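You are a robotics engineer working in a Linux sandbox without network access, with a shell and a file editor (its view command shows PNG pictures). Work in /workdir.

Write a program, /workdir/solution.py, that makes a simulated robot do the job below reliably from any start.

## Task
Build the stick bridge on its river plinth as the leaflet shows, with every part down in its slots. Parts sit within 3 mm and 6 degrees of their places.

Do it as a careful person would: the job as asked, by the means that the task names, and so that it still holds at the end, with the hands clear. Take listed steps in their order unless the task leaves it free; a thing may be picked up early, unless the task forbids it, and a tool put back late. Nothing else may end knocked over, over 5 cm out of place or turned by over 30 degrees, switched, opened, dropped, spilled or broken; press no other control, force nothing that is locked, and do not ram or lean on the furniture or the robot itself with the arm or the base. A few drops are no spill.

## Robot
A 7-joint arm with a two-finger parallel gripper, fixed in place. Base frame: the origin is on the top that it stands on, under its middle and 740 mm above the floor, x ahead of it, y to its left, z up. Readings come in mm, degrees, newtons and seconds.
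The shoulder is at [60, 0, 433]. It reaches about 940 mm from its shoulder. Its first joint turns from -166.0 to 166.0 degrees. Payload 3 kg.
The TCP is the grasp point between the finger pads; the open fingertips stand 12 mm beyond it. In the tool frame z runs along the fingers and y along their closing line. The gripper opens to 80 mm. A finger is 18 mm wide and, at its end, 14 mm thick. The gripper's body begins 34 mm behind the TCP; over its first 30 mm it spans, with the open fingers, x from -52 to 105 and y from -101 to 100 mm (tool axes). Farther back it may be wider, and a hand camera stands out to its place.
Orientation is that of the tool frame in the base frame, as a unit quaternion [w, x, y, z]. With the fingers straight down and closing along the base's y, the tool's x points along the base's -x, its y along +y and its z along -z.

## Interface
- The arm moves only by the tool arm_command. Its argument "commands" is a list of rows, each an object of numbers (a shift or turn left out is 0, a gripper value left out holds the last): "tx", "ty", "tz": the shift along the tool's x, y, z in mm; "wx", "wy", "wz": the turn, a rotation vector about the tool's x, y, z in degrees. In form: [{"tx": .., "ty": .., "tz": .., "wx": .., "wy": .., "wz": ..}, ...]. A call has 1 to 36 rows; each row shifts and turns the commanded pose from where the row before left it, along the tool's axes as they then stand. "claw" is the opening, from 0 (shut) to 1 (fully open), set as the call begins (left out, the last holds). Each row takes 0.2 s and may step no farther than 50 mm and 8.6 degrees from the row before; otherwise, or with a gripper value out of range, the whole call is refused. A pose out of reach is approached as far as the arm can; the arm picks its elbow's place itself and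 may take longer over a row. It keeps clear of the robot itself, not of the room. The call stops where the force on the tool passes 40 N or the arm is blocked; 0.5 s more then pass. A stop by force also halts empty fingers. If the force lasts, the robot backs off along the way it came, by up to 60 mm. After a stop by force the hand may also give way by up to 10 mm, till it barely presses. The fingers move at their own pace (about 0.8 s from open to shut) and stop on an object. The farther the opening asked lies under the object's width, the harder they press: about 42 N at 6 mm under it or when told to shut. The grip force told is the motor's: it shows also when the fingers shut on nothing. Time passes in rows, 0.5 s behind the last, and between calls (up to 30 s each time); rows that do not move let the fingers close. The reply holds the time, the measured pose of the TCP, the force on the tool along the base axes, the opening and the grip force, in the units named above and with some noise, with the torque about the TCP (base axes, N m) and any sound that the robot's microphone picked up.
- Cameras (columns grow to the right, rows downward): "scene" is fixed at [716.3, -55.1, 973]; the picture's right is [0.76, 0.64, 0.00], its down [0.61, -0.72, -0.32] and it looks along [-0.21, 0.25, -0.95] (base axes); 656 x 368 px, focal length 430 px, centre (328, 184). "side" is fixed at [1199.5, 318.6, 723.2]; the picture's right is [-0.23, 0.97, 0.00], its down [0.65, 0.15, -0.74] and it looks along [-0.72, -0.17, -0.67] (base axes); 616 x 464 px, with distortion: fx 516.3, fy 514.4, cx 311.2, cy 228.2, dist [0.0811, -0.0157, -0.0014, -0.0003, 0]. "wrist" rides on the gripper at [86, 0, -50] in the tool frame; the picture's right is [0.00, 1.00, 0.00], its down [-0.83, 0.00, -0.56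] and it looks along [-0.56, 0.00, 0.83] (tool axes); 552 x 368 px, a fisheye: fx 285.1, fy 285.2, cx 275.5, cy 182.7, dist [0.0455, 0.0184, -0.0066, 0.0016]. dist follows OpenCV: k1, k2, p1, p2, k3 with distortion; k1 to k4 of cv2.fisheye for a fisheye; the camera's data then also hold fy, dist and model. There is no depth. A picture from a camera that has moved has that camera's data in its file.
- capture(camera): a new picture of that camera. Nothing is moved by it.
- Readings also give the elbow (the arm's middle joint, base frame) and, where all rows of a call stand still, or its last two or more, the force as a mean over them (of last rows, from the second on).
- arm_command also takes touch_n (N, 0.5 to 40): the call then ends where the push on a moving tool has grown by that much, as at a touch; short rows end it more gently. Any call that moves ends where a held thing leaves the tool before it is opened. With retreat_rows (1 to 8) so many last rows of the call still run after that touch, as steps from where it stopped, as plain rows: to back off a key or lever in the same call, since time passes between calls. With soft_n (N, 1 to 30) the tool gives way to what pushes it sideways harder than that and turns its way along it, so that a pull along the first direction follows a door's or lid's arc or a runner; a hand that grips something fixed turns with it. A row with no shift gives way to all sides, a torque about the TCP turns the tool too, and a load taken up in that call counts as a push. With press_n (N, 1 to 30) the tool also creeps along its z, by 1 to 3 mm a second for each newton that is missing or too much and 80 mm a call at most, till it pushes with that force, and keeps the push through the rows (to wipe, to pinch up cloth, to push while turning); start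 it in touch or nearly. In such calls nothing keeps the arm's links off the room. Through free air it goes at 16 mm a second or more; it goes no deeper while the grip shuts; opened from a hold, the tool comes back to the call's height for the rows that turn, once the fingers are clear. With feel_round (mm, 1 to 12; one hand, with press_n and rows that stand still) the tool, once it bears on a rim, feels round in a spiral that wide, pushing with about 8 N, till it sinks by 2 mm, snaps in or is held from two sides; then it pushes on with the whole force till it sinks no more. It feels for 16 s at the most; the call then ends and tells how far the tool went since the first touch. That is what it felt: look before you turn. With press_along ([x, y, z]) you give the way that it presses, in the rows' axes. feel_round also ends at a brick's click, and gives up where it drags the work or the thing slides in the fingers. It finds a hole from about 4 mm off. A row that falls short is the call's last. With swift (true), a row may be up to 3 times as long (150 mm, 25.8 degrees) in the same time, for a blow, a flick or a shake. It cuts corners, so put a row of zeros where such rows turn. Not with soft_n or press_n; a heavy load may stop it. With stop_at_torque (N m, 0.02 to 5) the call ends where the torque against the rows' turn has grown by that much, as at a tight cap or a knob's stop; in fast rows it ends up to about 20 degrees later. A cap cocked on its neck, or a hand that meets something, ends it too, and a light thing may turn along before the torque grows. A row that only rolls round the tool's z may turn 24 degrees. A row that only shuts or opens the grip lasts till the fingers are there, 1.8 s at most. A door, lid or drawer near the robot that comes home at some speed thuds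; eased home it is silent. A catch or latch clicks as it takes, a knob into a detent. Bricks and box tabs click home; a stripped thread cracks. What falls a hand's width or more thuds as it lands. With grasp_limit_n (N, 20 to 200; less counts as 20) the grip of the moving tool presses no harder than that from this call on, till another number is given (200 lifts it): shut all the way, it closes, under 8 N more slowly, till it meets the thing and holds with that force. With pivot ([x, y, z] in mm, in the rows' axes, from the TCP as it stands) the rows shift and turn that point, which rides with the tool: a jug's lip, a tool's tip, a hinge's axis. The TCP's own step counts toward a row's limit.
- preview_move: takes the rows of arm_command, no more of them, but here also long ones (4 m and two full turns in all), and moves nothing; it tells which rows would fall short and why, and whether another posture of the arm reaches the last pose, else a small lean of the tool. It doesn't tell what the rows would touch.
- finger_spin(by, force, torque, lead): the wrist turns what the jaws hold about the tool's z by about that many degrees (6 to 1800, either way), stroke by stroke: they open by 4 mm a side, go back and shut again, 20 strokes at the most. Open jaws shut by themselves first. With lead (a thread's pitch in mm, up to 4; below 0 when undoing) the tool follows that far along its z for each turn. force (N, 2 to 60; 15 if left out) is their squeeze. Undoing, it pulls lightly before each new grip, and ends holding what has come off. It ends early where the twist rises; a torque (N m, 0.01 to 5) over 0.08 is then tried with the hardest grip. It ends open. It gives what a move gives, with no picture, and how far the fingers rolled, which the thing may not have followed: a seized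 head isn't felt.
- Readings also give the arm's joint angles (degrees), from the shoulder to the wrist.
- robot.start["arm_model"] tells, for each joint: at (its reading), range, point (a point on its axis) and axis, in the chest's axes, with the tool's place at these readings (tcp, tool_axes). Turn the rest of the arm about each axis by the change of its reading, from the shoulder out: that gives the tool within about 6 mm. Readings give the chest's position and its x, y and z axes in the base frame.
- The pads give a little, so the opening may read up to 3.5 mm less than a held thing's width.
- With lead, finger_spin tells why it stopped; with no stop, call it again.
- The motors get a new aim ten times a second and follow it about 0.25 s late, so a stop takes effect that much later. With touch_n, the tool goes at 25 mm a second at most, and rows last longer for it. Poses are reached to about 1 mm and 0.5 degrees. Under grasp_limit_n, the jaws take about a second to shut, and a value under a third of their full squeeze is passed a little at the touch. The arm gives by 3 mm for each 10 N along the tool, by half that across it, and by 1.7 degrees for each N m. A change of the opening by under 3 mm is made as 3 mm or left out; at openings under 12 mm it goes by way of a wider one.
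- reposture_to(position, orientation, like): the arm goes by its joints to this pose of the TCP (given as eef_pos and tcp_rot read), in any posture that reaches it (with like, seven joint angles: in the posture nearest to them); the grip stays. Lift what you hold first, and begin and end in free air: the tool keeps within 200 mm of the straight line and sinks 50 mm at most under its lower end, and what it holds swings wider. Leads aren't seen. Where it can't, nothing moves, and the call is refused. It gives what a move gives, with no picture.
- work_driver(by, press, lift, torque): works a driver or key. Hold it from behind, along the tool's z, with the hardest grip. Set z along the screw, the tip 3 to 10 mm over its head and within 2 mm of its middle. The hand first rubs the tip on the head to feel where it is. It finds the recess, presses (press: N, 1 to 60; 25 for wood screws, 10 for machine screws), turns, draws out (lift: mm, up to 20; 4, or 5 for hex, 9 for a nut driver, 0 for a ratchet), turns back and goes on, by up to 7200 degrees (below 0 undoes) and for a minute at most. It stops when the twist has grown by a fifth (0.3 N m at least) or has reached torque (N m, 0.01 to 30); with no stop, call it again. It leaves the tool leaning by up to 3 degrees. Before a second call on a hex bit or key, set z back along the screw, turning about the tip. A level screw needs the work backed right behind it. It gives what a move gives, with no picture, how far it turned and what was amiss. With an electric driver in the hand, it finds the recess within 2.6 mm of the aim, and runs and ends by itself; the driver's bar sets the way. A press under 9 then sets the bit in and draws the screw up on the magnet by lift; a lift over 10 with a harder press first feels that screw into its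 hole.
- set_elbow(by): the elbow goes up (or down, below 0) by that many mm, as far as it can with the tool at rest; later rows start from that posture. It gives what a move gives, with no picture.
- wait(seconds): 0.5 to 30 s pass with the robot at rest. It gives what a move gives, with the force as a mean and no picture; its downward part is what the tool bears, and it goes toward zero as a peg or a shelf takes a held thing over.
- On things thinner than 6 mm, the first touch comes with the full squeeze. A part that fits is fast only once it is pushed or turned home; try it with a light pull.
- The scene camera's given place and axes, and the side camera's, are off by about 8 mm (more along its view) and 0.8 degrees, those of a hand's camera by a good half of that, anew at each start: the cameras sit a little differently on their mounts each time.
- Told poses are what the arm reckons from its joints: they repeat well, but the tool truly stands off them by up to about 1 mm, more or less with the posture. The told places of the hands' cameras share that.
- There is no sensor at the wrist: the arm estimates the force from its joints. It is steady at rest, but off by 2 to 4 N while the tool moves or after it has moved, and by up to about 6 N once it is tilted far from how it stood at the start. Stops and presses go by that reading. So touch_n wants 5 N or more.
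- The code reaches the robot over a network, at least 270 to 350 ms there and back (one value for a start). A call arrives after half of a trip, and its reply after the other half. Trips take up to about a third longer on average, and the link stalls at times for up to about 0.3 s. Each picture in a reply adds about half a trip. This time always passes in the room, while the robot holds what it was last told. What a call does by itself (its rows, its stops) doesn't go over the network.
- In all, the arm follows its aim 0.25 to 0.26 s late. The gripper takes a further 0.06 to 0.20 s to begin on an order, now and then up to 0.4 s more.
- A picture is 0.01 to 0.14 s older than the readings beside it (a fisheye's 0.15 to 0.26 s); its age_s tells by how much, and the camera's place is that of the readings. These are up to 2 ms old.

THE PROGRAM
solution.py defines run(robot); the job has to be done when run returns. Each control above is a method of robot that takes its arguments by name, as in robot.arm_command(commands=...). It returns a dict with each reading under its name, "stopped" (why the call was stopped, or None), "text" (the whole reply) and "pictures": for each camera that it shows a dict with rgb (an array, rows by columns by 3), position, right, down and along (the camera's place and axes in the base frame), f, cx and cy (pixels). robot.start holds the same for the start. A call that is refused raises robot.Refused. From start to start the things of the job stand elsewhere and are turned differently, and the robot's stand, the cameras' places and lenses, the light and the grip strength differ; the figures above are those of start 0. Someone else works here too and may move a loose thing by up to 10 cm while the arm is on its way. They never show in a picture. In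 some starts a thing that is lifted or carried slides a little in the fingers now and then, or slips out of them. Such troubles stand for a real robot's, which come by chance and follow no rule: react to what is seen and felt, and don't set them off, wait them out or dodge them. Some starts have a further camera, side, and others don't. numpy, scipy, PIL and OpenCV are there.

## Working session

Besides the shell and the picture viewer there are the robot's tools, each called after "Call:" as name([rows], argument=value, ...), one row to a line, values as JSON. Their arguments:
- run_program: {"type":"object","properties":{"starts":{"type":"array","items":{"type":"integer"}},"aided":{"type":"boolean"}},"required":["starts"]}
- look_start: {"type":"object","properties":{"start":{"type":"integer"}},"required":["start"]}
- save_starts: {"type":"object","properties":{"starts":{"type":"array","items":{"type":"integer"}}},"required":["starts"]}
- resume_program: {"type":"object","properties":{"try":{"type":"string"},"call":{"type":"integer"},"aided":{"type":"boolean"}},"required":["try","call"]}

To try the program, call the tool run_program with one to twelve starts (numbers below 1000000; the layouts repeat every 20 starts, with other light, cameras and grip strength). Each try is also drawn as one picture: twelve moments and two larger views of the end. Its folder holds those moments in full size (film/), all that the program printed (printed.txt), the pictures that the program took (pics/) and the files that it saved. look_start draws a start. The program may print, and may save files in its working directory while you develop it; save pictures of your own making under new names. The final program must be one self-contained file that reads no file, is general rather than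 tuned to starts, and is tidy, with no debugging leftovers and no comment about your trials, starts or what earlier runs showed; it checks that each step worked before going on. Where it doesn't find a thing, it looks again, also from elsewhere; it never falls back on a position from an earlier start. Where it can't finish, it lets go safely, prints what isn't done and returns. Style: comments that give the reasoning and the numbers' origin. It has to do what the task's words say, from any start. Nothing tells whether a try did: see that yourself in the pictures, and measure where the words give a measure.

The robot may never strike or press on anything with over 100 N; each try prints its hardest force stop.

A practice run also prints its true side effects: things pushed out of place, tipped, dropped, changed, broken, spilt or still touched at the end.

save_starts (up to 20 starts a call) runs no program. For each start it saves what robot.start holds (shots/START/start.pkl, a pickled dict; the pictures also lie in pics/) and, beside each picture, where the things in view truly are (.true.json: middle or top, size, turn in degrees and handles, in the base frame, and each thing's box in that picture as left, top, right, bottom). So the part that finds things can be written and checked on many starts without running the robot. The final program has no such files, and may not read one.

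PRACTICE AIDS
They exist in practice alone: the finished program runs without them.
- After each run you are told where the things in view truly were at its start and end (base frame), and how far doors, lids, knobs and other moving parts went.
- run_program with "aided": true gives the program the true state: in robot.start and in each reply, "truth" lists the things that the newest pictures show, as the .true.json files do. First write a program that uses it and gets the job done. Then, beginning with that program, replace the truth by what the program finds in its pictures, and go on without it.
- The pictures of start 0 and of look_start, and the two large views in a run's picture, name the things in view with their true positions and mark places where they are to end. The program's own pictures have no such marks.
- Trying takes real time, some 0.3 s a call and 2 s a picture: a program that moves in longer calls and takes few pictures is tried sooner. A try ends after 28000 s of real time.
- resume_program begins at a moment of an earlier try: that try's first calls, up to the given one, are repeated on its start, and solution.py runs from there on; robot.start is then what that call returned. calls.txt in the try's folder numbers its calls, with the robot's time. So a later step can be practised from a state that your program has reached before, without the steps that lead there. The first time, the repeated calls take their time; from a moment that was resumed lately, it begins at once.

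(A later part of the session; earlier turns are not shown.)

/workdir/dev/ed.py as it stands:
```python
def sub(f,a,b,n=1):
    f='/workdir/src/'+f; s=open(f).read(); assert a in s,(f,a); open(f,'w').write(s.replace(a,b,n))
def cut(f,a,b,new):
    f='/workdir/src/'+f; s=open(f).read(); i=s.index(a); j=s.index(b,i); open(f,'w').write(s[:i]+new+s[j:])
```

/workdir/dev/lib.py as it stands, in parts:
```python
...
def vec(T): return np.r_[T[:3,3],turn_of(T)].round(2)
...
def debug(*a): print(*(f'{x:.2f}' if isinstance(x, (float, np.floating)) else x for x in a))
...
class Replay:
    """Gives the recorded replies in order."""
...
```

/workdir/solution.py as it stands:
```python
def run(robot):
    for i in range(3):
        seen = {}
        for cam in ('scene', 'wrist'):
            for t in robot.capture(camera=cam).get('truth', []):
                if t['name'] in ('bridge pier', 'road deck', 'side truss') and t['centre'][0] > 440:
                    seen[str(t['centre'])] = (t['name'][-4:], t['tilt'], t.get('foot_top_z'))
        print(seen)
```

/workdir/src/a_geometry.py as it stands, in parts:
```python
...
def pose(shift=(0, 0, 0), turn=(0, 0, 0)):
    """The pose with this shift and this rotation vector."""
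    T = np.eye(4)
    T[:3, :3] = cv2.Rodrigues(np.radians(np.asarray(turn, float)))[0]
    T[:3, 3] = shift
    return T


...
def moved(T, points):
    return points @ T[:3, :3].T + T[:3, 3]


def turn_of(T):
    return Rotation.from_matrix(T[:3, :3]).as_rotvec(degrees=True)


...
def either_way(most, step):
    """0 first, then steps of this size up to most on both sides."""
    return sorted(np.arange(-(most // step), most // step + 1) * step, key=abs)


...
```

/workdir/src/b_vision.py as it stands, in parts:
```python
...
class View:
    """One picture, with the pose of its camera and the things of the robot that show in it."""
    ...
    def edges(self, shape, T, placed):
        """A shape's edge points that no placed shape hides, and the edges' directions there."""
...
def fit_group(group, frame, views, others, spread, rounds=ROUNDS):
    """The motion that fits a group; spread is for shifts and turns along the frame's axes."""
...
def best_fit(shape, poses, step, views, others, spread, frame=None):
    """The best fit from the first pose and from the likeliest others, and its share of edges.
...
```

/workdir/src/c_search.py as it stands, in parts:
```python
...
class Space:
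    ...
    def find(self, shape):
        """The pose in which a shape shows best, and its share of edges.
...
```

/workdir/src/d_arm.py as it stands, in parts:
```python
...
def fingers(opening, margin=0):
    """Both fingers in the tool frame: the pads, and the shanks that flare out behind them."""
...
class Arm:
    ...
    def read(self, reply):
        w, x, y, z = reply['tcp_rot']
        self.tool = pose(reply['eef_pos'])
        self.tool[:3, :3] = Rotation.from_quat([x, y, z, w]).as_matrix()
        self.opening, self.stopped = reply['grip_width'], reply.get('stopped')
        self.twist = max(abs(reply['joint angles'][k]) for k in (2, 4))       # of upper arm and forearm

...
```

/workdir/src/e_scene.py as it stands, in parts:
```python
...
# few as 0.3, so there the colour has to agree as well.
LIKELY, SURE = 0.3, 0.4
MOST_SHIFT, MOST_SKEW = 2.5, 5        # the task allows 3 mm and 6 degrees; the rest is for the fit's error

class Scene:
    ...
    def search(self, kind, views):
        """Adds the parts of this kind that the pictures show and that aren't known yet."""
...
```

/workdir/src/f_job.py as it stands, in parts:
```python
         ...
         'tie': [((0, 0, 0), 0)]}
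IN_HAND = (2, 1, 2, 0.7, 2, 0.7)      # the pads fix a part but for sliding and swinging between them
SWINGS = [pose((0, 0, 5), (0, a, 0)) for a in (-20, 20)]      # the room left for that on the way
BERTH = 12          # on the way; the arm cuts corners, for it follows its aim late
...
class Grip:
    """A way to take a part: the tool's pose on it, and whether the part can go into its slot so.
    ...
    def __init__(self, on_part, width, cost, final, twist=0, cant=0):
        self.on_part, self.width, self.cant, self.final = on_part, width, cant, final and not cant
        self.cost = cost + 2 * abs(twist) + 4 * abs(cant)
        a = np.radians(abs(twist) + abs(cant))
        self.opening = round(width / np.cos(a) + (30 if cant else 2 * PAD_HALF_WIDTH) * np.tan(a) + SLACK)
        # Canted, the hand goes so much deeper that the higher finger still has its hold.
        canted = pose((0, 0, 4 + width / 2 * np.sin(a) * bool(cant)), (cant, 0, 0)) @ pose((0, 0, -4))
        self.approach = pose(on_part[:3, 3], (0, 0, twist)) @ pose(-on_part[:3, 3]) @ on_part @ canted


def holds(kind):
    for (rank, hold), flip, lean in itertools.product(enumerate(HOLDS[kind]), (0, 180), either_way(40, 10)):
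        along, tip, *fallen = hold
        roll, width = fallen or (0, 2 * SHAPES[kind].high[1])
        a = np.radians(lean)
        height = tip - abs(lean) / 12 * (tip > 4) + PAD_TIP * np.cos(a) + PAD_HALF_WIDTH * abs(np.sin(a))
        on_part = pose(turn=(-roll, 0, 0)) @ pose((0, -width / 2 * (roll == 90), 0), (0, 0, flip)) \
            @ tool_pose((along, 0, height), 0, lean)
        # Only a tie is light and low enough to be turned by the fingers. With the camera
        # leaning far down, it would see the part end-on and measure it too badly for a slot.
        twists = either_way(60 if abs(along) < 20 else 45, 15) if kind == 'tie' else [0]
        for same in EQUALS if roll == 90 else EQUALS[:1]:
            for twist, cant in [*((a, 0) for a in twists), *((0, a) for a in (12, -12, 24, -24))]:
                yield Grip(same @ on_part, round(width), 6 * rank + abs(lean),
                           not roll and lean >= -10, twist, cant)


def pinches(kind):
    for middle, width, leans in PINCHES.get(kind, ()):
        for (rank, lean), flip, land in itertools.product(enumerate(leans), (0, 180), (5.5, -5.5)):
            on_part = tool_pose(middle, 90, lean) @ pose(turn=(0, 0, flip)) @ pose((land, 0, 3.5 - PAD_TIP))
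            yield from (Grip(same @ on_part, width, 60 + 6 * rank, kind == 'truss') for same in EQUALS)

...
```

```bash
cd /workdir/dev && cp -r ../src ../bak/src_036 && python3 - <<'E'
from ed import *
sub('f_job.py','''IN_HAND = (2, 1, 2, 0.7, 2, 0.7)      # the pads fix a part but for sliding and swinging between them
''','''# The pads fix a part but for sliding and swinging between them; in the other ways they only give a little.
SLIDING, IN_HAND = (2, 0.01, 2, 0.01, 2, 0.01), (2, 1, 2, 0.7, 2, 0.7)
''')
sub('f_job.py','''        self.approach = pose(on_part[:3, 3], (0, 0, twist)) @ pose(-on_part[:3, 3]) @ on_part @ canted
''','''        self.approach = pose(on_part[:3, 3], (0, 0, twist)) @ pose(-on_part[:3, 3]) @ on_part @ canted

    def squared(self, held):
        """A part's pose in the tool frame, centred between the pads and squared to them."""
        held = pose(turn=-turn_of(held @ self.on_part) * (1, 0, 1)) @ held
        held[1, 3] = inv(self.on_part)[1, 3]
        return held

    def measure(self, shape, held, tool, view, others):
        """The pose of a part that may have slid in the fingers, and its share of edges.

        It is first sought with the pads' hold on it kept, or the fit may take one of a part's long
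        edges for the next.
        """
        fits, held = [], self.squared(held)
        for step in (1.5, 4):
            slides = [tool @ pose((x, 0, z), (0, a, 0)) @ held for x, z, a in itertools.product(
                either_way(4 * step, step), either_way(4 * step, step), either_way(6 * step, step))]
            T, _ = best_fit(shape, slides, step, [view], others, SLIDING, tool)
            motion, share = fit_group([(shape, T)], tool, [view], others, IN_HAND, ROUNDS[1:])
            fits.append((motion @ T, share))
            if share > CLEAR:       # else it may have slid far
                break
        return max(fits, key=lambda found: found[1])
''')
sub('e_scene.py','LIKELY, SURE = 0.3, 0.4\n','LIKELY, SURE, CLEAR = 0.3, 0.4, 0.6\n')
E
cat > t15.py <<'E'
from lib import *
import re
def mount_of(run,R):
    txt=open(f'/workdir/runs/{run}/debug.txt').read()
    x=np.array(re.search(r'calibrated \[([^\]]*)\]',txt).group(1).split(),float)
    return Arm(R).told_mount @ pose(x[:3],x[3:6]), txt
kinds=sys.argv[1].split(',')
for run in sys.argv[2:]:
    R=Replay(run); mount,txt=mount_of(run,R)
    takes=[(int(m.group(1)),m.group(2),np.array(m.group(3).split(),float)) for m in re.finditer(r'\[(\d+)\] TAKE (\w+) at \([^)]*\) \[([^\]]*)\]',txt)]
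    looks={int(m.group(1)):float(m.group(2)) for m in re.finditer(r'\[(\d+)\] (?:SLIDE|  in hand) \w+ \[[^\]]*\] ([\d.]+)',txt)}
    last=None
    for i,C,th in R.kept:
        if i not in looks: continue
        at,kind,v=[t for t in takes if t[0]<i][-1]
        if kind not in kinds: continue
        grip=Grip(pose(v[:3],v[3:]),6,0,True)
        if last!=at: held=inv(grip.on_part); last=at
        tool=C@inv(mount); r=R.log[i-1][2]
        op=[x[2]['grip_width'] for x in R.log[:i] if 'grip_width' in x[2]][-1]
        view=View(r['pictures']['wrist'],C,tool,[(fingers(round(op),1),tool)])
        things=[(SHAPES[k],T) for k,T in th]
        j=min((n for n,(k,T) in enumerate(th) if k==kind),key=lambda n:np.linalg.norm(th[n][1][:3,3]-(tool@held)[:3,3]))
        old=inv(tool)@th[j][1]; others=things[:j]+things[j+1:]
        t=time.process_time()
        T,share=grip.measure(SHAPES[kind],held,tool,view,others); held=inv(tool)@T
        d=np.abs(moved(held-old,SHAPES[kind].corners)).max()
        print(run[4:],i,kind,'old',vec(old@grip.on_part),looks[i],'new',vec(held@grip.on_part),f'{share:.2f} d={d:.1f} {time.process_time()-t:.1f}s')
E
python3 t15.py truss 036_start312 036_start304 | cut -c1-150
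```

```text
start312 155 truss old [ 0.54 -1.99  0.23  0.25 -0.76  1.96] 0.58 new [-0.79 -0.66  0.84 -0.26 -1.12  0.7 ] 0.47 d=5.3 0.4s
start312 157 truss old [-1.6  -2.02  1.42  0.21 -1.38  1.95] 0.5 new [-19.85  -0.3   18.23  -0.19 -19.9   -0.08] 0.46 d=44.7 0.5s
start312 163 truss old [-2.22 -1.89  1.7   0.31 -2.13  1.75] 0.61 new [-20.36  -0.37  18.77   0.21 -20.59   0.05] 0.46 d=44.5 0.5s
start312 165 truss old [-3.5  -1.81  2.47  0.51 -2.87  1.71] 0.49 new [-21.92  -0.33  19.88   0.53 -21.79   0.16] 0.45 d=45.1 0.5s
start312 172 truss old [-2.6  -1.91  1.56  0.21 -6.19  1.91] 0.57 new [-21.75  -0.34  21.35   0.32 -26.04   0.17] 0.46 d=48.2 0.5s
start312 174 truss old [-2.8  -1.87  1.7   0.29 -6.24  1.85] 0.48 new [-21.82  -0.23  21.45  -0.23 -25.8   -0.07] 0.48 d=47.7 0.5s
start312 176 truss old [-1.8  -1.91  1.11  0.36 -5.4   1.93] 0.55 new [-22.39  -0.23  21.8   -0.26 -26.27  -0.07] 0.48 d=51.0 0.6s
start312 183 truss old [ 0.49 -2.01 -0.8   0.32 -5.34  2.04] 0.54 new [-22.19  -0.42  21.05   0.38 -27.63   0.28] 0.48 d=55.5 0.5s
start312 185 truss old [-1.85 -1.87  0.52  0.32 -6.29  1.81] 0.54 new [-22.54  -0.35  21.42   0.38 -27.63   0.22] 0.49 d=52.3 0.5s
start312 190 truss old [ 0.01 -2.04 -0.64  0.11 -7.83  2.  ] 0.56 new [-21.93  -0.29  22.47   0.46 -28.69   0.21] 0.44 d=53.5 0.5s
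start312 192 truss old [ 0.43 -1.94 -0.96  0.35 -7.57  1.88] 0.49 new [-23.71  -0.19  23.95   0.46 -30.33   0.19] 0.40 d=58.9 0.4s
start312 197 truss old [ 0.61 -2.05 -1.08  0.18 -7.22  2.06] 0.55 new [ -8.78   0.01  40.56   0.26 -13.06  -0.47] 0.46 d=50.5 0.4s
start312 199 truss old [ 0.52 -2.01 -1.03  0.19 -7.37  2.  ] 0.47 new [ -8.76  -0.    40.54   0.47 -13.01  -0.43] 0.43 d=50.1 0.5s
start312 201 truss old [ 0.44 -1.98 -0.98  0.18 -7.51  1.95] 0.5 new [ -8.91   0.06  40.69  -0.01 -13.11  -0.48] 0.44 d=50.2 0.5s
start312 208 truss old [ 0.78 -2.06 -1.25  0.2  -6.72  2.1 ] 0.55 new [ -9.53   0.05  40.31  -0.04 -12.62  -0.5 ] 0.48 d=50.6 0.6s
start312 296 truss old [-0.53 -1.98  0.73  0.3  -0.33  1.98] 0.54 new [-0.36 -0.65  0.54 -0.04 -0.36  0.72] 0.47 d=5.1 0.5s
start312 298 truss old [-3.11 -2.09  2.36  0.   -1.57  1.93] 0.51 new [-19.23  -0.36  18.01  -0.19 -18.4    0.  ] 0.51 d=41.2 0.5s
start312 305 truss old [-2.31 -1.91  1.5   0.23 -4.84  1.85] 0.58 new [-20.3   -0.33  19.63  -0.22 -17.72  -0.12] 0.48 d=37.4 0.5s
start312 307 truss old [-2.37 -1.87  1.53  0.26 -4.93  1.76] 0.5 new [-21.65  -0.3   20.46  -0.01 -18.31  -0.08] 0.49 d=38.8 0.6s
start312 309 truss old [-2.64 -1.95  1.67  0.2  -5.08  1.74] 0.54 new [-22.21  -0.25  20.76  -0.12 -18.44  -0.15] 0.49 d=38.9 0.5s
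start312 316 truss old [-3.07 -2.36  2.45 -0.   -3.88  2.28] 0.48 new [-22.61  -0.1   22.82   0.31 -21.26   0.09] 0.48 d=45.8 0.5s
start312 318 truss old [ -2.12  -2.99   6.56   0.85 -10.62   3.15] 0.45 new [-24.79  -0.07  24.43   0.08 -22.56   0.09] 0.47 d=40.4 0.5s
start312 320 truss old [ -3.11  -3.07   7.03   0.32 -11.51   3.02] 0.46 new [-26.48  -0.05  25.63   0.06 -23.99   0.11] 0.49 d=42.2 0.5s
start312 325 truss old [-2.67 -3.02  6.77  1.23 -9.41  3.29] 0.35 new [-26.89  -0.12  24.01   0.64 -24.93   0.18] 0.42 d=47.4 0.5s
start312 358 truss old [-2.   -1.53  0.47  0.45  0.01  1.35] 0.5 new [ 4.72 -0.19  4.05  0.04 -5.33  0.31] 0.50 d=12.5 0.5s
start312 365 truss old [-1.35 -1.82 -3.21  0.18 -2.52  1.67] 0.61 new [ 2.67 -0.28  4.41 -0.52 -3.95  0.27] 0.45 d=10.0 0.5s
start312 367 truss old [-1.07 -1.83 -3.5   0.46 -2.59  1.66] 0.54 new [ 1.3  -0.29  5.31 -0.46 -4.75  0.17] 0.44 d=12.4 0.6s
start312 369 truss old [-1.29 -1.85 -3.27  0.47 -2.52  1.67] 0.55 new [ 1.1  -0.26  5.49 -0.48 -4.78  0.15] 0.41 d=12.5 0.5s
start312 376 truss old [-0.89 -1.84 -3.37  0.27 -5.68  1.73] 0.6 new [-1.08 -0.16  5.81 -0.26 -5.73  0.28] 0.45 d=9.3 0.5s
start312 378 truss old [-0.8  -1.79 -3.45  0.46 -5.69  1.7 ] 0.51 new [-4.94 -0.29  8.39 -0.72 -7.7   0.11] 0.46 d=15.1 0.5s
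start312 380 truss old [-1.12 -1.82 -3.38  0.45 -6.06  1.69] 0.53 new [-4.39 -0.37  7.99 -0.36 -7.34  0.45] 0.47 d=13.4 0.6s
start312 387 truss old [-0.66 -1.32 -3.61  0.78 -7.01  1.26] 0.53 new [-20.72  -0.2   19.75  -0.91 -18.11  -0.13] 0.46 d=39.7 0.5s
start312 389 truss old [-0.97 -1.43 -3.38  0.31 -7.16  1.01] 0.54 new [-20.67  -0.18  19.73  -1.02 -17.99  -0.21] 0.46 d=39.0 0.5s
start312 397 truss old [ -0.73  -0.96  -4.75  -1.44 -10.53  -0.87] 0.6 new [ -5.76  -0.12  37.49  -0.58 -17.44  -0.49] 0.46 d=52.2 0.5s
start312 399 truss old [  1.08  -0.97  -4.64  -1.44 -13.81  -0.68] 0.62 new [ -5.93   0.02  37.66  -0.55 -18.21  -0.27] 0.46 d=48.4 0.5s
start312 401 truss old [  2.5   -1.02  -6.11  -1.41 -14.22  -0.54] 0.55 new [ -5.61   0.01  37.38  -0.89 -17.47  -0.33] 0.42 d=48.0 0.5s
start312 410 truss old [  2.21  -1.11  -6.15  -1.78 -15.88  -0.49] 0.59 new [ -3.92  -0.24  41.16   0.61 -22.84  -0.68] 0.43 d=56.5 0.5s
start312 427 truss old [ 0.39 -1.09  0.38 -0.41  0.42  0.14] 0.75 new [ 0.36 -1.08  0.42 -0.4   0.48  0.13] 0.75 d=0.1 0.4s
start312 430 truss old [ 0.24 -1.07  0.57 -0.38  1.22  0.16] 0.74 new [ 0.21 -1.06  0.6  -0.38  1.27  0.15] 0.74 d=0.0 0.4s
start304 255 truss old [-1.89  0.21  2.42 -0.21  0.77 -0.04] 0.55 new [-1.66  0.05  0.82  0.04 -0.81  0.15] 0.56 d=5.9 0.6s
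start304 263 truss old [-3.19  0.35  5.3   0.1   0.85 -0.07] 0.55 new [-1.1   0.07  0.22 -0.13 -0.8   0.05] 0.46 d=9.6 0.6s
start304 281 truss old [ 0.37  0.37 -0.39  0.4  -0.42 -0.13] 0.72 new [-2.06  0.3   1.28  0.27 -0.82 -0.13] 0.72 d=3.0 0.3s
start304 287 truss old [ 0.61  0.4  -0.54  0.35 -0.4  -0.09] 0.74 new [-0.94  0.36  0.38  0.32 -0.52 -0.07] 0.74 d=1.7 0.3s
```

```bash
cd /workdir && for r in runs/036_start3*; do echo -n "${r:14} "; grep -m1 calibrated $r/debug.txt | cut -c16-100 | tr -s ' ' | cut -d' ' -f1-8 | tr '\n' ' '; python3 - $r <<'E'
import re,sys
t=open(sys.argv[1]+'/debug.txt').read()
out=[]
for blk in t.split('TAKE')[1:]:
    m=re.search(r'(?:SLIDE|in hand) (\w+) \[([^\]]*)\] ([\d.]+)',blk)
    if m: v=list(map(float,m.group(2).split())); out.append(f'{m.group(1)[:2]}{v[1]:+.1f}/{v[5]:+.1f}')
print(' '.join(out))
E
done
```

```text
300  [ 1.32 -1.79 -5.69 0.14 0.06 -0.28 pi+0.3/-0.2 pi+0.5/-0.0 pi+0.4/+0.2 de+0.5/+0.2 de+0.6/+0.0 tr+0.5/-0.1 tr+0.6/-0.1 ti+0.6/-0.3 ti+0.5/-0.2 ti+0.4/+0.3
301  [-5.83 0.51 -3.36 -0.03 0.27 -0.57 -4.57 pi+0.2/-0.7 pi+0.1/-0.4 pi+0.1/-0.5 de-0.1/-0.3 de+0.0/+0.0 tr-0.0/-0.3 tr-0.0/-0.3 ti+0.0/-0.2 ti-0.1/+0.2 ti-0.2/-0.3
302  [ 4.73 2.23 6.2 -0.31 -0.03 -0.07 pi+0.2/+0.1 pi+0.1/+0.1 pi+0.2/-0.3 de+0.3/+0.1 de+0.3/-0.1 tr+0.3/-0.0 tr+0.4/-0.2 ti+0.3/-0.1 ti+0.3/-0.2 ti+0.4/-0.6
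303  [-2.59 -3.22 1.51 0.16 0.41 -0.2 0.74 pi+0.1/+0.0 pi+0.1/-0.3 pi-0.1/-0.4 de-0.1/+0.1 de+0.0/+0.1 tr-0.2/-0.2 tr-0.1/-0.4 ti-0.1/-0.1 ti-0.1/-0.4 ti-0.1/-0.7
304  [ 0.68 2.35 -3.83 -0.03 0.25 0.22 pi+0.3/+0.2 pi+0.4/-0.1 pi+0.4/-0.5 de+0.4/-0.0 de+0.3/-0.0 tr+0.2/-0.0 tr+0.4/-0.1 ti+0.4/-0.2 ti+0.3/-0.2
306  [-4.19 7.21 5.29 -0.02 0.06 0.31 3.6 pi+0.1/+0.4 pi+0.1/+0.0 pi+0.1/+0.1 de+0.3/+0.2 de+0.1/-0.1 tr+0.0/+0.3 tr+0.0/+0.1 ti+0.0/+0.6 ti+0.0/+0.2 ti-0.0/-0.1
307  [ 0.62 1.73 10.58 0.46 0.24 0.26 pi+0.2/+0.3 pi+0.1/+0.2 pi+0.2/+0.5 de+0.2/+0.2 de+0.2/+0.1 tr+0.3/-0.0 tr+0.2/+0.0 ti+0.1/+0.3 ti+0.1/-0.3 ti+0.1/-0.2
308  [ 0.78 0.79 6.81 -0.1 0.67 0.37 pi+0.1/+0.1 pi+0.1/-0.0 pi-0.0/+0.1 de+0.0/-0.2 de+0.1/-0.1 tr-0.1/+0.2 tr+0.1/-0.1 ti+0.0/+0.0 ti-0.1/-0.4 ti+0.0/-0.3
309  [ 2. -5.2 3.87 -0.01 0.87 -0.12 pi-0.1/-0.2 pi+0.1/-0.2 pi+0.1/-0.3 de+0.1/-0.1 de+0.1/+0.1 tr+0.0/-0.3 tr+0.1/-0.4 ti+0.2/-0.5 ti+0.1/-0.5 ti+0.1/-0.7
310  [ 2.34 6.06 -7.13 0.35 0.09 0.33 pi+0.0/+0.1 pi+0.2/+0.3 pi+0.2/+0.1 de+0.3/-0.6 de+0.4/-0.4 tr+0.3/+0.2 tr+0.2/+0.1 ti+0.2/+0.2 ti+0.2/-0.3 ti+0.2/-0.3
311  [-3.08 -0.94 1.37 -0. -0.09 -0.21 3.13 pi+0.3/-0.0 pi+0.3/-0.0 pi+0.3/-0.3 de+0.4/-0.0 de+0.3/-0.2 tr+0.3/-0.3 tr+0.4/-0.3 ti+0.3/+0.1 ti+0.2/-0.1 ti+0.2/-0.3
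312  [ 0.31 -1.54 2.14 0.69 0.78 -0.65 pi-1.1/+0.3 pi-1.0/-0.4 pi-1.0/-0.6 de-1.0/-0.3 de-0.9/-0.2 tr-2.0/+2.0 tr-2.0/+2.0 tr-1.5/+1.4 tr-1.1/+0.1 ti-1.0/-0.8 ti-1.0/-0.4 ti-1.0/-0.6
```

```bash
cd /workdir/dev && python3 - <<'E'
from ed import *
cut('f_job.py','    def squared(self, held):','        fits, held','''    def squared(self, held, centre):
        """A part's pose in the tool frame, once the pads have squared it and brought it to their centre."""
        held = pose(turn=-turn_of(held @ self.on_part) * (1, 0, 1)) @ held
        return pose((0, centre - (held @ self.on_part)[1, 3], 0)) @ held

    def measure(self, shape, held, tool, view, others):
        """The pose of a part that may have slid in the fingers, and its share of edges.

        It is first sought with the pads' hold on it kept, or the fit may take one of a part's long
        edges for the next.
        """
''')
sub('f_job.py','fits, held = [], self.squared(held)','fits = []')
E
python3 - <<'E'
s=open('/workdir/dev/t15.py').read()
s=s.replace("last=None","last=None; centre=0")
s=s.replace("        if kind not in kinds: continue\n","")
s=s.replace("grip.measure(SHAPES[kind],held,","grip.measure(SHAPES[kind],grip.squared(held,centre),")
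s=s.replace("        d=np.abs","        if share>CLEAR: centre=(held@grip.on_part)[1,3]\n        d=np.abs")
s=s.replace("        print(run","        if kind in kinds or d>1 or share<0.6: print(run")
open('/workdir/dev/t15.py','w').write(s)
E
python3 t15.py truss 036_start312 036_start304 | cut -c1-150 | awk 'NR<=8 || NR>=22'
```

```text
start312 155 truss old [ 0.54 -1.99  0.23  0.25 -0.76  1.96] 0.58 new [-0.7  -1.07  0.78 -0.28 -1.16 -0.52] 0.61 d=8.2 0.3s
start312 157 truss old [-1.6  -2.02  1.42  0.21 -1.38  1.95] 0.5 new [-0.63 -1.07  0.83 -0.22 -0.92 -0.55] 0.60 d=8.2 0.6s
start312 163 truss old [-2.22 -1.89  1.7   0.31 -2.13  1.75] 0.61 new [-0.46 -1.05  0.68 -0.33 -1.68 -0.57] 0.62 d=7.8 0.3s
start312 165 truss old [-3.5  -1.81  2.47  0.51 -2.87  1.71] 0.49 new [-0.04 -1.05  0.51 -0.27 -1.59 -0.56] 0.60 d=7.7 0.6s
start312 172 truss old [-2.6  -1.91  1.56  0.21 -6.19  1.91] 0.57 new [ 0.66 -1.11  0.1  -0.46 -3.03 -0.34] 0.63 d=7.6 0.3s
start312 174 truss old [-2.8  -1.87  1.7   0.29 -6.24  1.85] 0.48 new [ 0.5  -1.06 -0.17 -0.62 -4.31 -0.56] 0.65 d=8.3 0.3s
start312 176 truss old [-1.8  -1.91  1.11  0.36 -5.4   1.93] 0.55 new [-0.05 -1.04  0.22 -0.58 -5.1  -0.56] 0.62 d=8.5 0.3s
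start312 183 truss old [ 0.49 -2.01 -0.8   0.32 -5.34  2.04] 0.54 new [-0.1  -1.02 -0.44 -0.63 -5.8  -0.61] 0.67 d=9.1 0.3s
start312 318 truss old [ -2.12  -2.99   6.56   0.85 -10.62   3.15] 0.45 new [ 1.2  -1.1  -3.59 -0.41 -6.95 -0.36] 0.66 d=15.9 0.3s
start312 320 truss old [ -3.11  -3.07   7.03   0.32 -11.51   3.02] 0.46 new [ 0.64 -1.08 -3.43 -0.55 -7.45 -0.48] 0.67 d=16.7 0.3s
start312 325 truss old [-2.67 -3.02  6.77  1.23 -9.41  3.29] 0.35 new [-2.05 -1.04 -3.29 -0.3  -9.93 -0.47] 0.62 d=13.6 0.3s
start312 358 truss old [-2.   -1.53  0.47  0.45  0.01  1.35] 0.5 new [ 4.18 -1.09 -3.33  0.19  3.08 -0.25] 0.56 d=9.9 0.6s
start312 365 truss old [-1.35 -1.82 -3.21  0.18 -2.52  1.67] 0.61 new [ 2.75 -1.14 -3.38 -0.24  2.71 -0.37] 0.64 d=14.0 0.3s
start312 367 truss old [-1.07 -1.83 -3.5   0.46 -2.59  1.66] 0.54 new [ 2.27 -1.11 -3.41 -0.18  2.04 -0.44] 0.61 d=12.7 0.3s
start312 369 truss old [-1.29 -1.85 -3.27  0.47 -2.52  1.67] 0.55 new [ 1.76 -1.14 -4.81 -0.17 -1.44 -0.45] 0.65 d=7.1 0.3s
start312 376 truss old [-0.89 -1.84 -3.37  0.27 -5.68  1.73] 0.6 new [ 1.67 -1.2  -4.78 -0.21 -4.8  -0.25] 0.65 d=6.5 0.3s
start312 378 truss old [-0.8  -1.79 -3.45  0.46 -5.69  1.7 ] 0.51 new [ 2.13 -1.2  -4.83 -0.04 -4.01 -0.28] 0.64 d=6.5 0.3s
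start312 380 truss old [-1.12 -1.82 -3.38  0.45 -6.06  1.69] 0.53 new [ 1.57 -1.08 -4.77 -0.35 -4.7  -0.54] 0.65 d=7.6 0.3s
start312 387 truss old [-0.66 -1.32 -3.61  0.78 -7.01  1.26] 0.53 new [ 1.82 -1.14 -4.84  0.23 -6.06 -0.46] 0.65 d=5.4 0.3s
start312 389 truss old [-0.97 -1.43 -3.38  0.31 -7.16  1.01] 0.54 new [ 1.69 -1.12 -4.82  0.23 -5.83 -0.44] 0.64 d=4.4 0.3s
start312 397 truss old [ -0.73  -0.96  -4.75  -1.44 -10.53  -0.87] 0.6 new [ 2.38 -1.51 -5.27  0.1  -6.07  0.57] 0.50 d=12.2 0.5s
start312 399 truss old [  1.08  -0.97  -4.64  -1.44 -13.81  -0.68] 0.62 new [ 2.97 -1.21 -5.94  0.39 -6.67 -0.27] 0.50 d=19.1 0.5s
start312 401 truss old [  2.5   -1.02  -6.11  -1.41 -14.22  -0.54] 0.55 new [ 1.01 -1.01 -5.23  0.01 -8.6  -0.73] 0.48 d=17.0 0.5s
start312 410 truss old [  2.21  -1.11  -6.15  -1.78 -15.88  -0.49] 0.59 new [ -1.14  -1.    -4.89  -0.26 -13.24  -0.62] 0.59 d=8.9 0.5s
start312 427 truss old [ 0.39 -1.09  0.38 -0.41  0.42  0.14] 0.75 new [ 0.41 -1.09  0.36 -0.4   0.38  0.14] 0.75 d=0.0 0.3s
start312 430 truss old [ 0.24 -1.07  0.57 -0.38  1.22  0.16] 0.74 new [ 0.26 -1.06  0.54 -0.38  1.1   0.11] 0.73 d=0.1 0.4s
start312 448 tie old [-0.21 -1.01  0.3  -0.18  0.46 -0.85] 0.81 new [ 3.63 -0.8  -2.95 -0.08  2.52 -0.17] 0.65 d=5.0 0.2s
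start312 491 tie old [ 0.56 -1.02  0.32  0.56  0.58 -0.62] 0.97 new [-1.91 -1.12  1.23  0.35  8.45 -0.43] 0.89 d=6.1 0.2s
start312 494 tie old [ 0.38 -1.    0.59  0.52  0.85 -0.57] 0.97 new [-2.13 -1.1   1.88  0.29  8.05 -0.43] 0.92 d=6.0 0.2s
start304 32 pier old [-0.55  0.33  0.13 -0.17  0.4   0.18] 0.76 new [-0.47 -0.07  3.15  0.06  3.16  0.56] 0.67 d=3.5 0.2s
start304 36 pier old [-0.61  0.29 -0.17 -0.25 -0.08  0.21] 0.73 new [-0.65 -0.08  3.18  0.11  2.76  0.53] 0.67 d=3.9 0.2s
start304 178 pier old [-0.29  0.34  1.21  0.07  0.45 -0.48] 0.79 new [ 0.6   0.29  0.04  0.13 -1.53 -0.35] 0.80 d=2.2 0.1s
start304 255 truss old [-1.89  0.21  2.42 -0.21  0.77 -0.04] 0.55 new [-1.78  0.09  0.9  -0.03 -0.87  0.08] 0.56 d=6.0 0.5s
start304 263 truss old [-3.19  0.35  5.3   0.1   0.85 -0.07] 0.55 new [-1.1   0.35  6.32  0.1   0.64 -0.08] 0.66 d=2.1 0.3s
start304 281 truss old [ 0.37  0.37 -0.39  0.4  -0.42 -0.13] 0.72 new [-0.42  0.35  0.06  0.35 -0.42 -0.13] 0.72 d=0.8 0.2s
start304 287 truss old [ 0.61  0.4  -0.54  0.35 -0.4  -0.09] 0.74 new [ 0.6   0.4  -0.54  0.34 -0.39 -0.1 ] 0.75 d=0.0 0.3s
```

```bash
cd /workdir/dev && cat > t16.py <<'E'
from lib import *
import re
def mount_of(run,R):
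    txt=open(f'/workdir/runs/{run}/debug.txt').read()
    x=np.array(re.search(r'calibrated \[([^\]]*)\]',txt).group(1).split(),float)
    return Arm(R).told_mount @ pose(x[:3],x[3:6]), txt
def slides(tool,held,step): return [tool @ pose((x, 0, z), (0, a, 0)) @ held for x, z, a in itertools.product(either_way(4 * step, step), either_way(4 * step, step), either_way(6 * step, step))]
def variant(spread):
    def f(shape,held,tool,view,others,step=1.5):
        T,s=best_fit(shape,slides(tool,held,step),step,[view],others,spread,tool)
        return (T,s) if spread is IN_HAND else fit(shape,T,[view],others,IN_HAND,tool)
    return f
V=dict(free=variant(IN_HAND),mid=variant((2,.1,2,.1,2,.15)),stiff=variant((2,.03,2,.03,2,.05)))
stat=collections.Counter()
for run in sys.argv[1:]:
    R=Replay(run); mount,txt=mount_of(run,R)
    takes=[(int(m.group(1)),m.group(2),np.array(m.group(3).split(),float)) for m in re.finditer(r'\[(\d+)\] TAKE (\w+) at \([^)]*\) \[([^\]]*)\]',txt)]
    looks={int(m.group(1)):float(m.group(2)) for m in re.finditer(r'\[(\d+)\] (?:SLIDE|  in hand) \w+ \[[^\]]*\] ([\d.]+)',txt)}
    last=None; centre=0
    for i,C,th in R.kept:
        if i not in looks: continue
        at,kind,v=[t for t in takes if t[0]<i][-1]
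        grip=Grip(pose(v[:3],v[3:]),6,0,True); shape=SHAPES[kind]
        if last!=at: held=inv(grip.on_part); last=at
        tool=C@inv(mount); r=R.log[i-1][2]
        op=[x[2]['grip_width'] for x in R.log[:i] if 'grip_width' in x[2]][-1]
        view=View(r['pictures']['wrist'],C,tool,[(fingers(round(op),1),tool)])
        things=[(SHAPES[k],T) for k,T in th]
        j=min((n for n,(k,T) in enumerate(th) if k==kind),key=lambda n:np.linalg.norm(th[n][1][:3,3]-(tool@held)[:3,3]))
        others=things[:j]+things[j+1:]
        res={k:f(shape,grip.squared(held,centre),tool,view,others) for k,f in V.items()}
        res['wide']=V['mid'](shape,grip.squared(held,centre),tool,view,others,4)
        res['old']=(th[j][1],looks[i])
        best=max(res,key=lambda k:res[k][1]); T,share=res[best]; held=inv(tool)@T
        if share>CLEAR: centre=(held@grip.on_part)[1,3]
        d={k:np.abs(moved(T-r[0],shape.corners)).max() for k,r in res.items()}
        stat[kind]+=1
        for k in d: stat[kind,k]+=d[k]>1.5
        if max(d[k] for k in V)>1.5 or share<0.55: print(run[4:],i,kind,best,vec(held@grip.on_part),' '.join(f'{k} {res[k][1]:.2f}/{d[k]:.1f}' for k in res))
for kind in ('pier','deck','truss','tie'): print(kind,stat[kind],{k:int(stat[kind,k]) for k in [*V,'wide','old']})
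E
(python3 t16.py 036_start30{0,1,2,3,4,6,7} > /tmp/a.txt &  python3 t16.py 036_start3{08,09,10,11,12} > /tmp/b.txt; wait); cut -c1-170 /tmp/a.txt /tmp/b.txt
```

```text
start301 254 tie free [ 2.34 -0.17  0.07  0.33  0.82 -0.34] free 0.97/0.0 mid 0.96/1.1 stiff 0.94/5.5 wide 0.96/1.1 old 0.97/0.0
start302 213 truss old [ 1.4   0.37 -1.41  0.92  0.07 -0.25] free 0.68/3.5 mid 0.68/3.5 stiff 0.68/3.4 wide 0.68/3.5 old 0.69/0.0
start302 283 tie old [ 0.19  0.39 -1.19  0.38  1.19 -0.57] free 0.98/0.0 mid 0.96/4.5 stiff 0.95/4.8 wide 0.98/0.7 old 0.99/0.0
start302 285 tie free [ 0.09  0.39 -1.12  0.35  1.52 -0.55] free 0.99/0.0 mid 0.98/0.9 stiff 0.95/3.9 wide 0.98/0.9 old 0.98/0.2
start303 151 truss mid [-0.04 -0.07  0.3   0.15 -0.04 -0.41] free 0.65/0.9 mid 0.68/0.0 stiff 0.65/1.7 wide 0.68/0.0 old 0.65/1.0
start303 219 tie old [ 3.52 -0.11  2.1   0.31  1.14 -0.38] free 0.99/0.0 mid 0.98/0.6 stiff 0.94/5.5 wide 0.98/0.6 old 0.99/0.0
start303 225 tie old [ 3.62 -0.05  2.2   0.31  1.54 -0.38] free 0.98/0.1 mid 0.97/0.9 stiff 0.96/1.8 wide 0.97/0.9 old 0.98/0.0
start303 243 tie old [ 1.76 -0.15  0.11  0.57  0.91 -0.68] free 0.98/0.0 mid 0.84/9.1 stiff 0.74/10.1 wide 0.70/14.5 old 0.99/0.0
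start303 249 tie old [ 1.93 -0.18 -0.17  0.42  1.2  -0.49] free 0.98/0.2 mid 0.98/0.8 stiff 0.90/7.0 wide 0.98/0.8 old 0.99/0.0
start304 178 pier old [-0.29  0.34  1.21  0.07  0.45 -0.48] free 0.79/0.2 mid 0.78/1.3 stiff 0.78/1.6 wide 0.78/1.3 old 0.79/0.0
pier 44 {'free': 0, 'mid': 0, 'stiff': 1, 'wide': 0, 'old': 0}
deck 28 {'free': 0, 'mid': 0, 'stiff': 0, 'wide': 1, 'old': 0}
truss 28 {'free': 1, 'mid': 1, 'stiff': 2, 'wide': 2, 'old': 2}
tie 42 {'free': 0, 'mid': 2, 'stiff': 7, 'wide': 3, 'old': 3}
start308 223 tie stiff [ 0.06  0.03 -0.21 -0.08 -0.33  0.06] free 0.93/6.9 mid 0.92/0.1 stiff 0.95/0.0 wide 0.92/0.1 old 0.91/0.1
start308 245 tie mid [-1.9  -0.1   3.47  0.28  7.4  -0.37] free 0.98/9.7 mid 0.98/0.0 stiff 0.97/10.2 wide 0.98/9.6 old 0.98/9.7
start308 251 tie old [ 0.59  0.03  1.43  0.36  0.19 -0.41] free 0.98/9.4 mid 0.98/9.5 stiff 0.98/9.4 wide 0.98/9.5 old 0.98/0.0
start310 159 truss stiff [-0.14  0.28  0.52  0.31 -0.37  0.17] free 0.58/0.2 mid 0.57/2.3 stiff 0.58/0.0 wide 0.57/2.3 old 0.58/0.2
start310 186 truss mid [-0.73  0.22  2.55 -0.22  2.85  0.15] free 0.65/0.1 mid 0.66/0.0 stiff 0.63/7.9 wide 0.62/6.5 old 0.65/0.1
start311 290 tie free [ 1.63  0.22  0.85  0.23  0.33 -0.28] free 0.97/0.0 mid 0.97/0.6 stiff 0.95/10.0 wide 0.97/0.6 old 0.97/0.0
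start312 316 truss free [ 1.17 -1.1  -2.5  -0.51 -4.93 -0.2 ] free 0.67/0.0 mid 0.67/0.2 stiff 0.67/8.2 wide 0.67/0.2 old 0.48/8.3
start312 358 truss mid [ 1.5  -1.08 -4.51 -0.13 -2.86 -0.51] free 0.63/3.5 mid 0.65/0.0 stiff 0.58/10.6 wide 0.65/0.0 old 0.50/12.9
start312 397 truss wide [ -0.55  -1.09  -4.89   0.45 -10.54  -0.59] free 0.61/2.4 mid 0.62/25.9 stiff 0.49/7.5 wide 0.63/0.0 old 0.60/2.4
start312 399 truss old [  1.08  -0.97  -4.64  -1.44 -13.81  -0.68] free 0.59/6.7 mid 0.60/9.2 stiff 0.52/9.1 wide 0.60/9.2 old 0.62/0.0
start312 401 truss mid [  1.93  -1.    -4.37   0.09 -12.44  -0.64] free 0.64/0.3 mid 0.64/0.0 stiff 0.64/6.7 wide 0.64/0.0 old 0.55/6.7
start312 491 tie free [ 0.64 -1.03  0.21  0.54  0.5  -0.64] free 0.97/0.0 mid 0.93/9.9 stiff 0.89/7.6 wide 0.85/13.0 old 0.97/0.2
start312 494 tie old [ 0.38 -1.    0.59  0.52  0.85 -0.57] free 0.97/0.3 mid 0.96/0.2 stiff 0.90/8.3 wide 0.96/0.2 old 0.97/0.0
pier 33 {'free': 0, 'mid': 0, 'stiff': 0, 'wide': 0, 'old': 0}
deck 21 {'free': 0, 'mid': 0, 'stiff': 0, 'wide': 0, 'old': 0}
truss 65 {'free': 3, 'mid': 3, 'stiff': 6, 'wide': 6, 'old': 36}
tie 30 {'free': 3, 'mid': 2, 'stiff': 5, 'wide': 3, 'old': 1}
```

```bash
cd /workdir && ls runs/037_start304/pics | tail -12; python3 - <<'E'
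import re,ast
for l in open('runs/037_start304/printed.txt'):
    i=l.find('[{')
    if i<0: continue
    try: t=ast.literal_eval(l[i:].strip())
    except Exception as e: print(l[:100]); continue
    print(l[:i],[(x['centre'],x['yaw'],x['tilt']) for x in t if 'truss' in x['name']])
E
cat runs/037_start304/solution.py | head -30; cat runs/037_start304/pics/$(ls runs/037_start304/pics | grep json | tail -1) | head -c 600
```

```text
295_scene.json
295_scene.png
296_wrist.json
296_wrist.png
298_scene.json
298_scene.png
299_wrist.json
299_wrist.png
301_scene.json
301_scene.png
302_wrist.json
302_wrist.png
start None  []
0 None  []
1 None  []
2 None  []
import pickle
def run(robot):
    def show(tag):
        out = []
        for cam in ('scene', 'wrist'):
            r = robot.capture(camera=cam)
            out += [t for t in r.get('truth', [])]
        seen = []
        for t in out:
            if ('pier' in t.get('name', '') or 'deck' in t.get('name', '')):
                s = {k: v for k, v in t.items() if k not in ('box', 'size', 'handles')}
                if s not in seen: seen.append(s)
        print(tag, r.get('t'), seen)
    show('start')
    rows = pickle.load(open('/workdir/rows304.pkl', 'rb')) if False else ROWS
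    for i, k in enumerate(rows):
        robot.arm_command(**k)
        show(i)
ROWS=[{'commands': [{'tx': -0.06823972493867814, 'ty': 0.0282116611759875, 'tz': -36.91514328003315, 'wx': -3.106029072753152e-18, 'wy': -1.2424016868951613e-17, 'wz': 6.0761055041230585e-18}, {'tx': -0.06823972493867814, 'ty': 0.028211661175930658, 'tz': -36.91514328003316, 'wx': -3.106029072753152e-18, 'wy': -1.2424016868951613e-17, 'wz': 6.0761055041230585e-18}]}, {'commands': [{'tx': -6.482945690873748, 'ty': -11.807461423035136, 'tz': -6.332779843948458, 'wx': 0.01543242228664603, 'wy': -0.0008906981008707524, 'wz': 5.627229718506925}, {'tx': -7.609676634136889, 'ty': -11.11656705701273, 'tz': -6.329580478200114, 'wx': 0.01512231170448192, 'wy': -0.00038102728535650257, 'wz': 5.627230618017644}, {'tx': -8.66317370610156, 'ty': -10.31848720473289, 'tz': -6.326695328753829, 'wx': 0.014812200992972835, 'wy': 0.00012864355916454736, 'wz': 5.627231454276696}, {'tx': -12.533561581670213, 'ty': -12.556483114897503, 'tz': -0.8341533237415035, 'wx': 0.0192628790523397, 'wy': 0.0009617125175493019, 'wz': 7.50297647534096}, {'tx': -14.065851245907304, 'ty': -10.812651812895126, 'tz': -0.8304428967962281, 'wx': 0.018711570880465874, 'wy': 0.00186779379240866, 'wz': 7.502977699645777}, {'tx': -15.357302667131158, 'ty': -8.883659689768251, 'tz': -0.8277023681532398, 'wx': 0.018160262476140644, 'wy': 0.0027738751160143182, 'wz': 7.502978774020608}, {'tx': -16.385799981441906, 'ty': -6.802540553049084, 'tz': -0.8259823824001273, 'wx': 0.01760895385038065, 'wy': 0.0036799564702602937, 'wz': 7.502979698465473}, {'tx': -17.13373011696669, 'ty': -4.604933225530317, 'tz': -0.8253048958361546, 'wx': 0.01705764501420247, 'wy': 0.004586037837040617, 'wz': 7.502980472980303}, {'tx': -17.58828440200662, 'ty': -2.3284712636642553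, 'tz': -0.8256629288960937, 'wx': 0.016506335978622794, 'wy': 0.005492119198249369, 'wz': 7.502981097565119}, {'tx': -17.741677903153914, 'ty': -0.01213851837076163, 'tz': -0.8270210038720052, 'wx': 0.015955026754658274, 'wy': 0.006398200535780593, 'wz': 7.50298157221991}, {'tx': -17.591282737363542, 'ty': 2.3043984262895947, 'tz': -0.8293162549863098, 'wx': 0.015403717353325517, 'wy': 0.0073042818315282865, 'wz': 7.502981896944623}, {'tx': -17.139673075068856, 'ty': 4.581469505178063, 'tz': -0.8324601832040344, 'wx': 0.014852407785641186, 'wy': 0.008210363067386553, 'wz': 7.502982071739319}, {'tx': -12.295285040592546, 'ty': 5.085438844012032, 'tz': 0.009542271418467863, 'wx': 0.0107807545959331, 'wy': 0.006754363191682944, 'wz': 5.627236569734412}]}, {'commands': [{'tx': 0.07333213291116181, 'ty': -0.11373332757881371, 'tz': 6.017790586135902, 'wx': -0.0006871052090348936, 'wy': 0.0084426983451578, 'wz': 0.10055371040056875}, {'tx': 0.07224561649167072, 'ty': -0.11393323851393689, 'tz': 6.017799946671971, 'wx': -0.0007017863929938839, 'wy': 0.008441180172123077, 'wz': 0.10055373646660785}, {'tx': 0.07115890758774412, 'ty': -0.11413278456686271, 'tz': 6.017809113578039, 'wx': -0.0007164675806326661, 'wy': 0.008439661999022616, 'wz': 0.10055376036621406}, {'tx': 0.07007200687274917, 'ty': -0.11433196539945811, 'tz': 6.017818086785752, 'wx': -0.0007311487716349995, 'wy': 0.008438143825889024, 'wz': 0.10055378209934651}, {'tx': 0.06898491502141724, 'ty': -0.11453078067455635, 'tz': 6.0178268662269545, 'wx': -0.0007458299656844949, 'wy': 0.00843662565275506, 'wz': 0.10055380166603954}, {'tx': 0.06789763270882077, 'ty': -0.11472923005635494, 'tz': 6.017835451833832, 'wx': -0.0007605111624648826, 'wy': 0.008435107479653405, 'wz': 0.10055381906627668}]}]
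{"position": [377.7, 197.7, 201.6], "right": [-0.7036, 0.7106, -0.0034], "down": [0.5807, 0.5777, 0.5736], "along": [0.4096, 0.4016, -0.8191], "f": 285.1, "cx": 275.5, "cy": 182.7, "fy": 285.2, "dist": [0.0455, 0.0184, -0.0066, 0.0016], "model": "fisheye", "age_s": 0.23}
```

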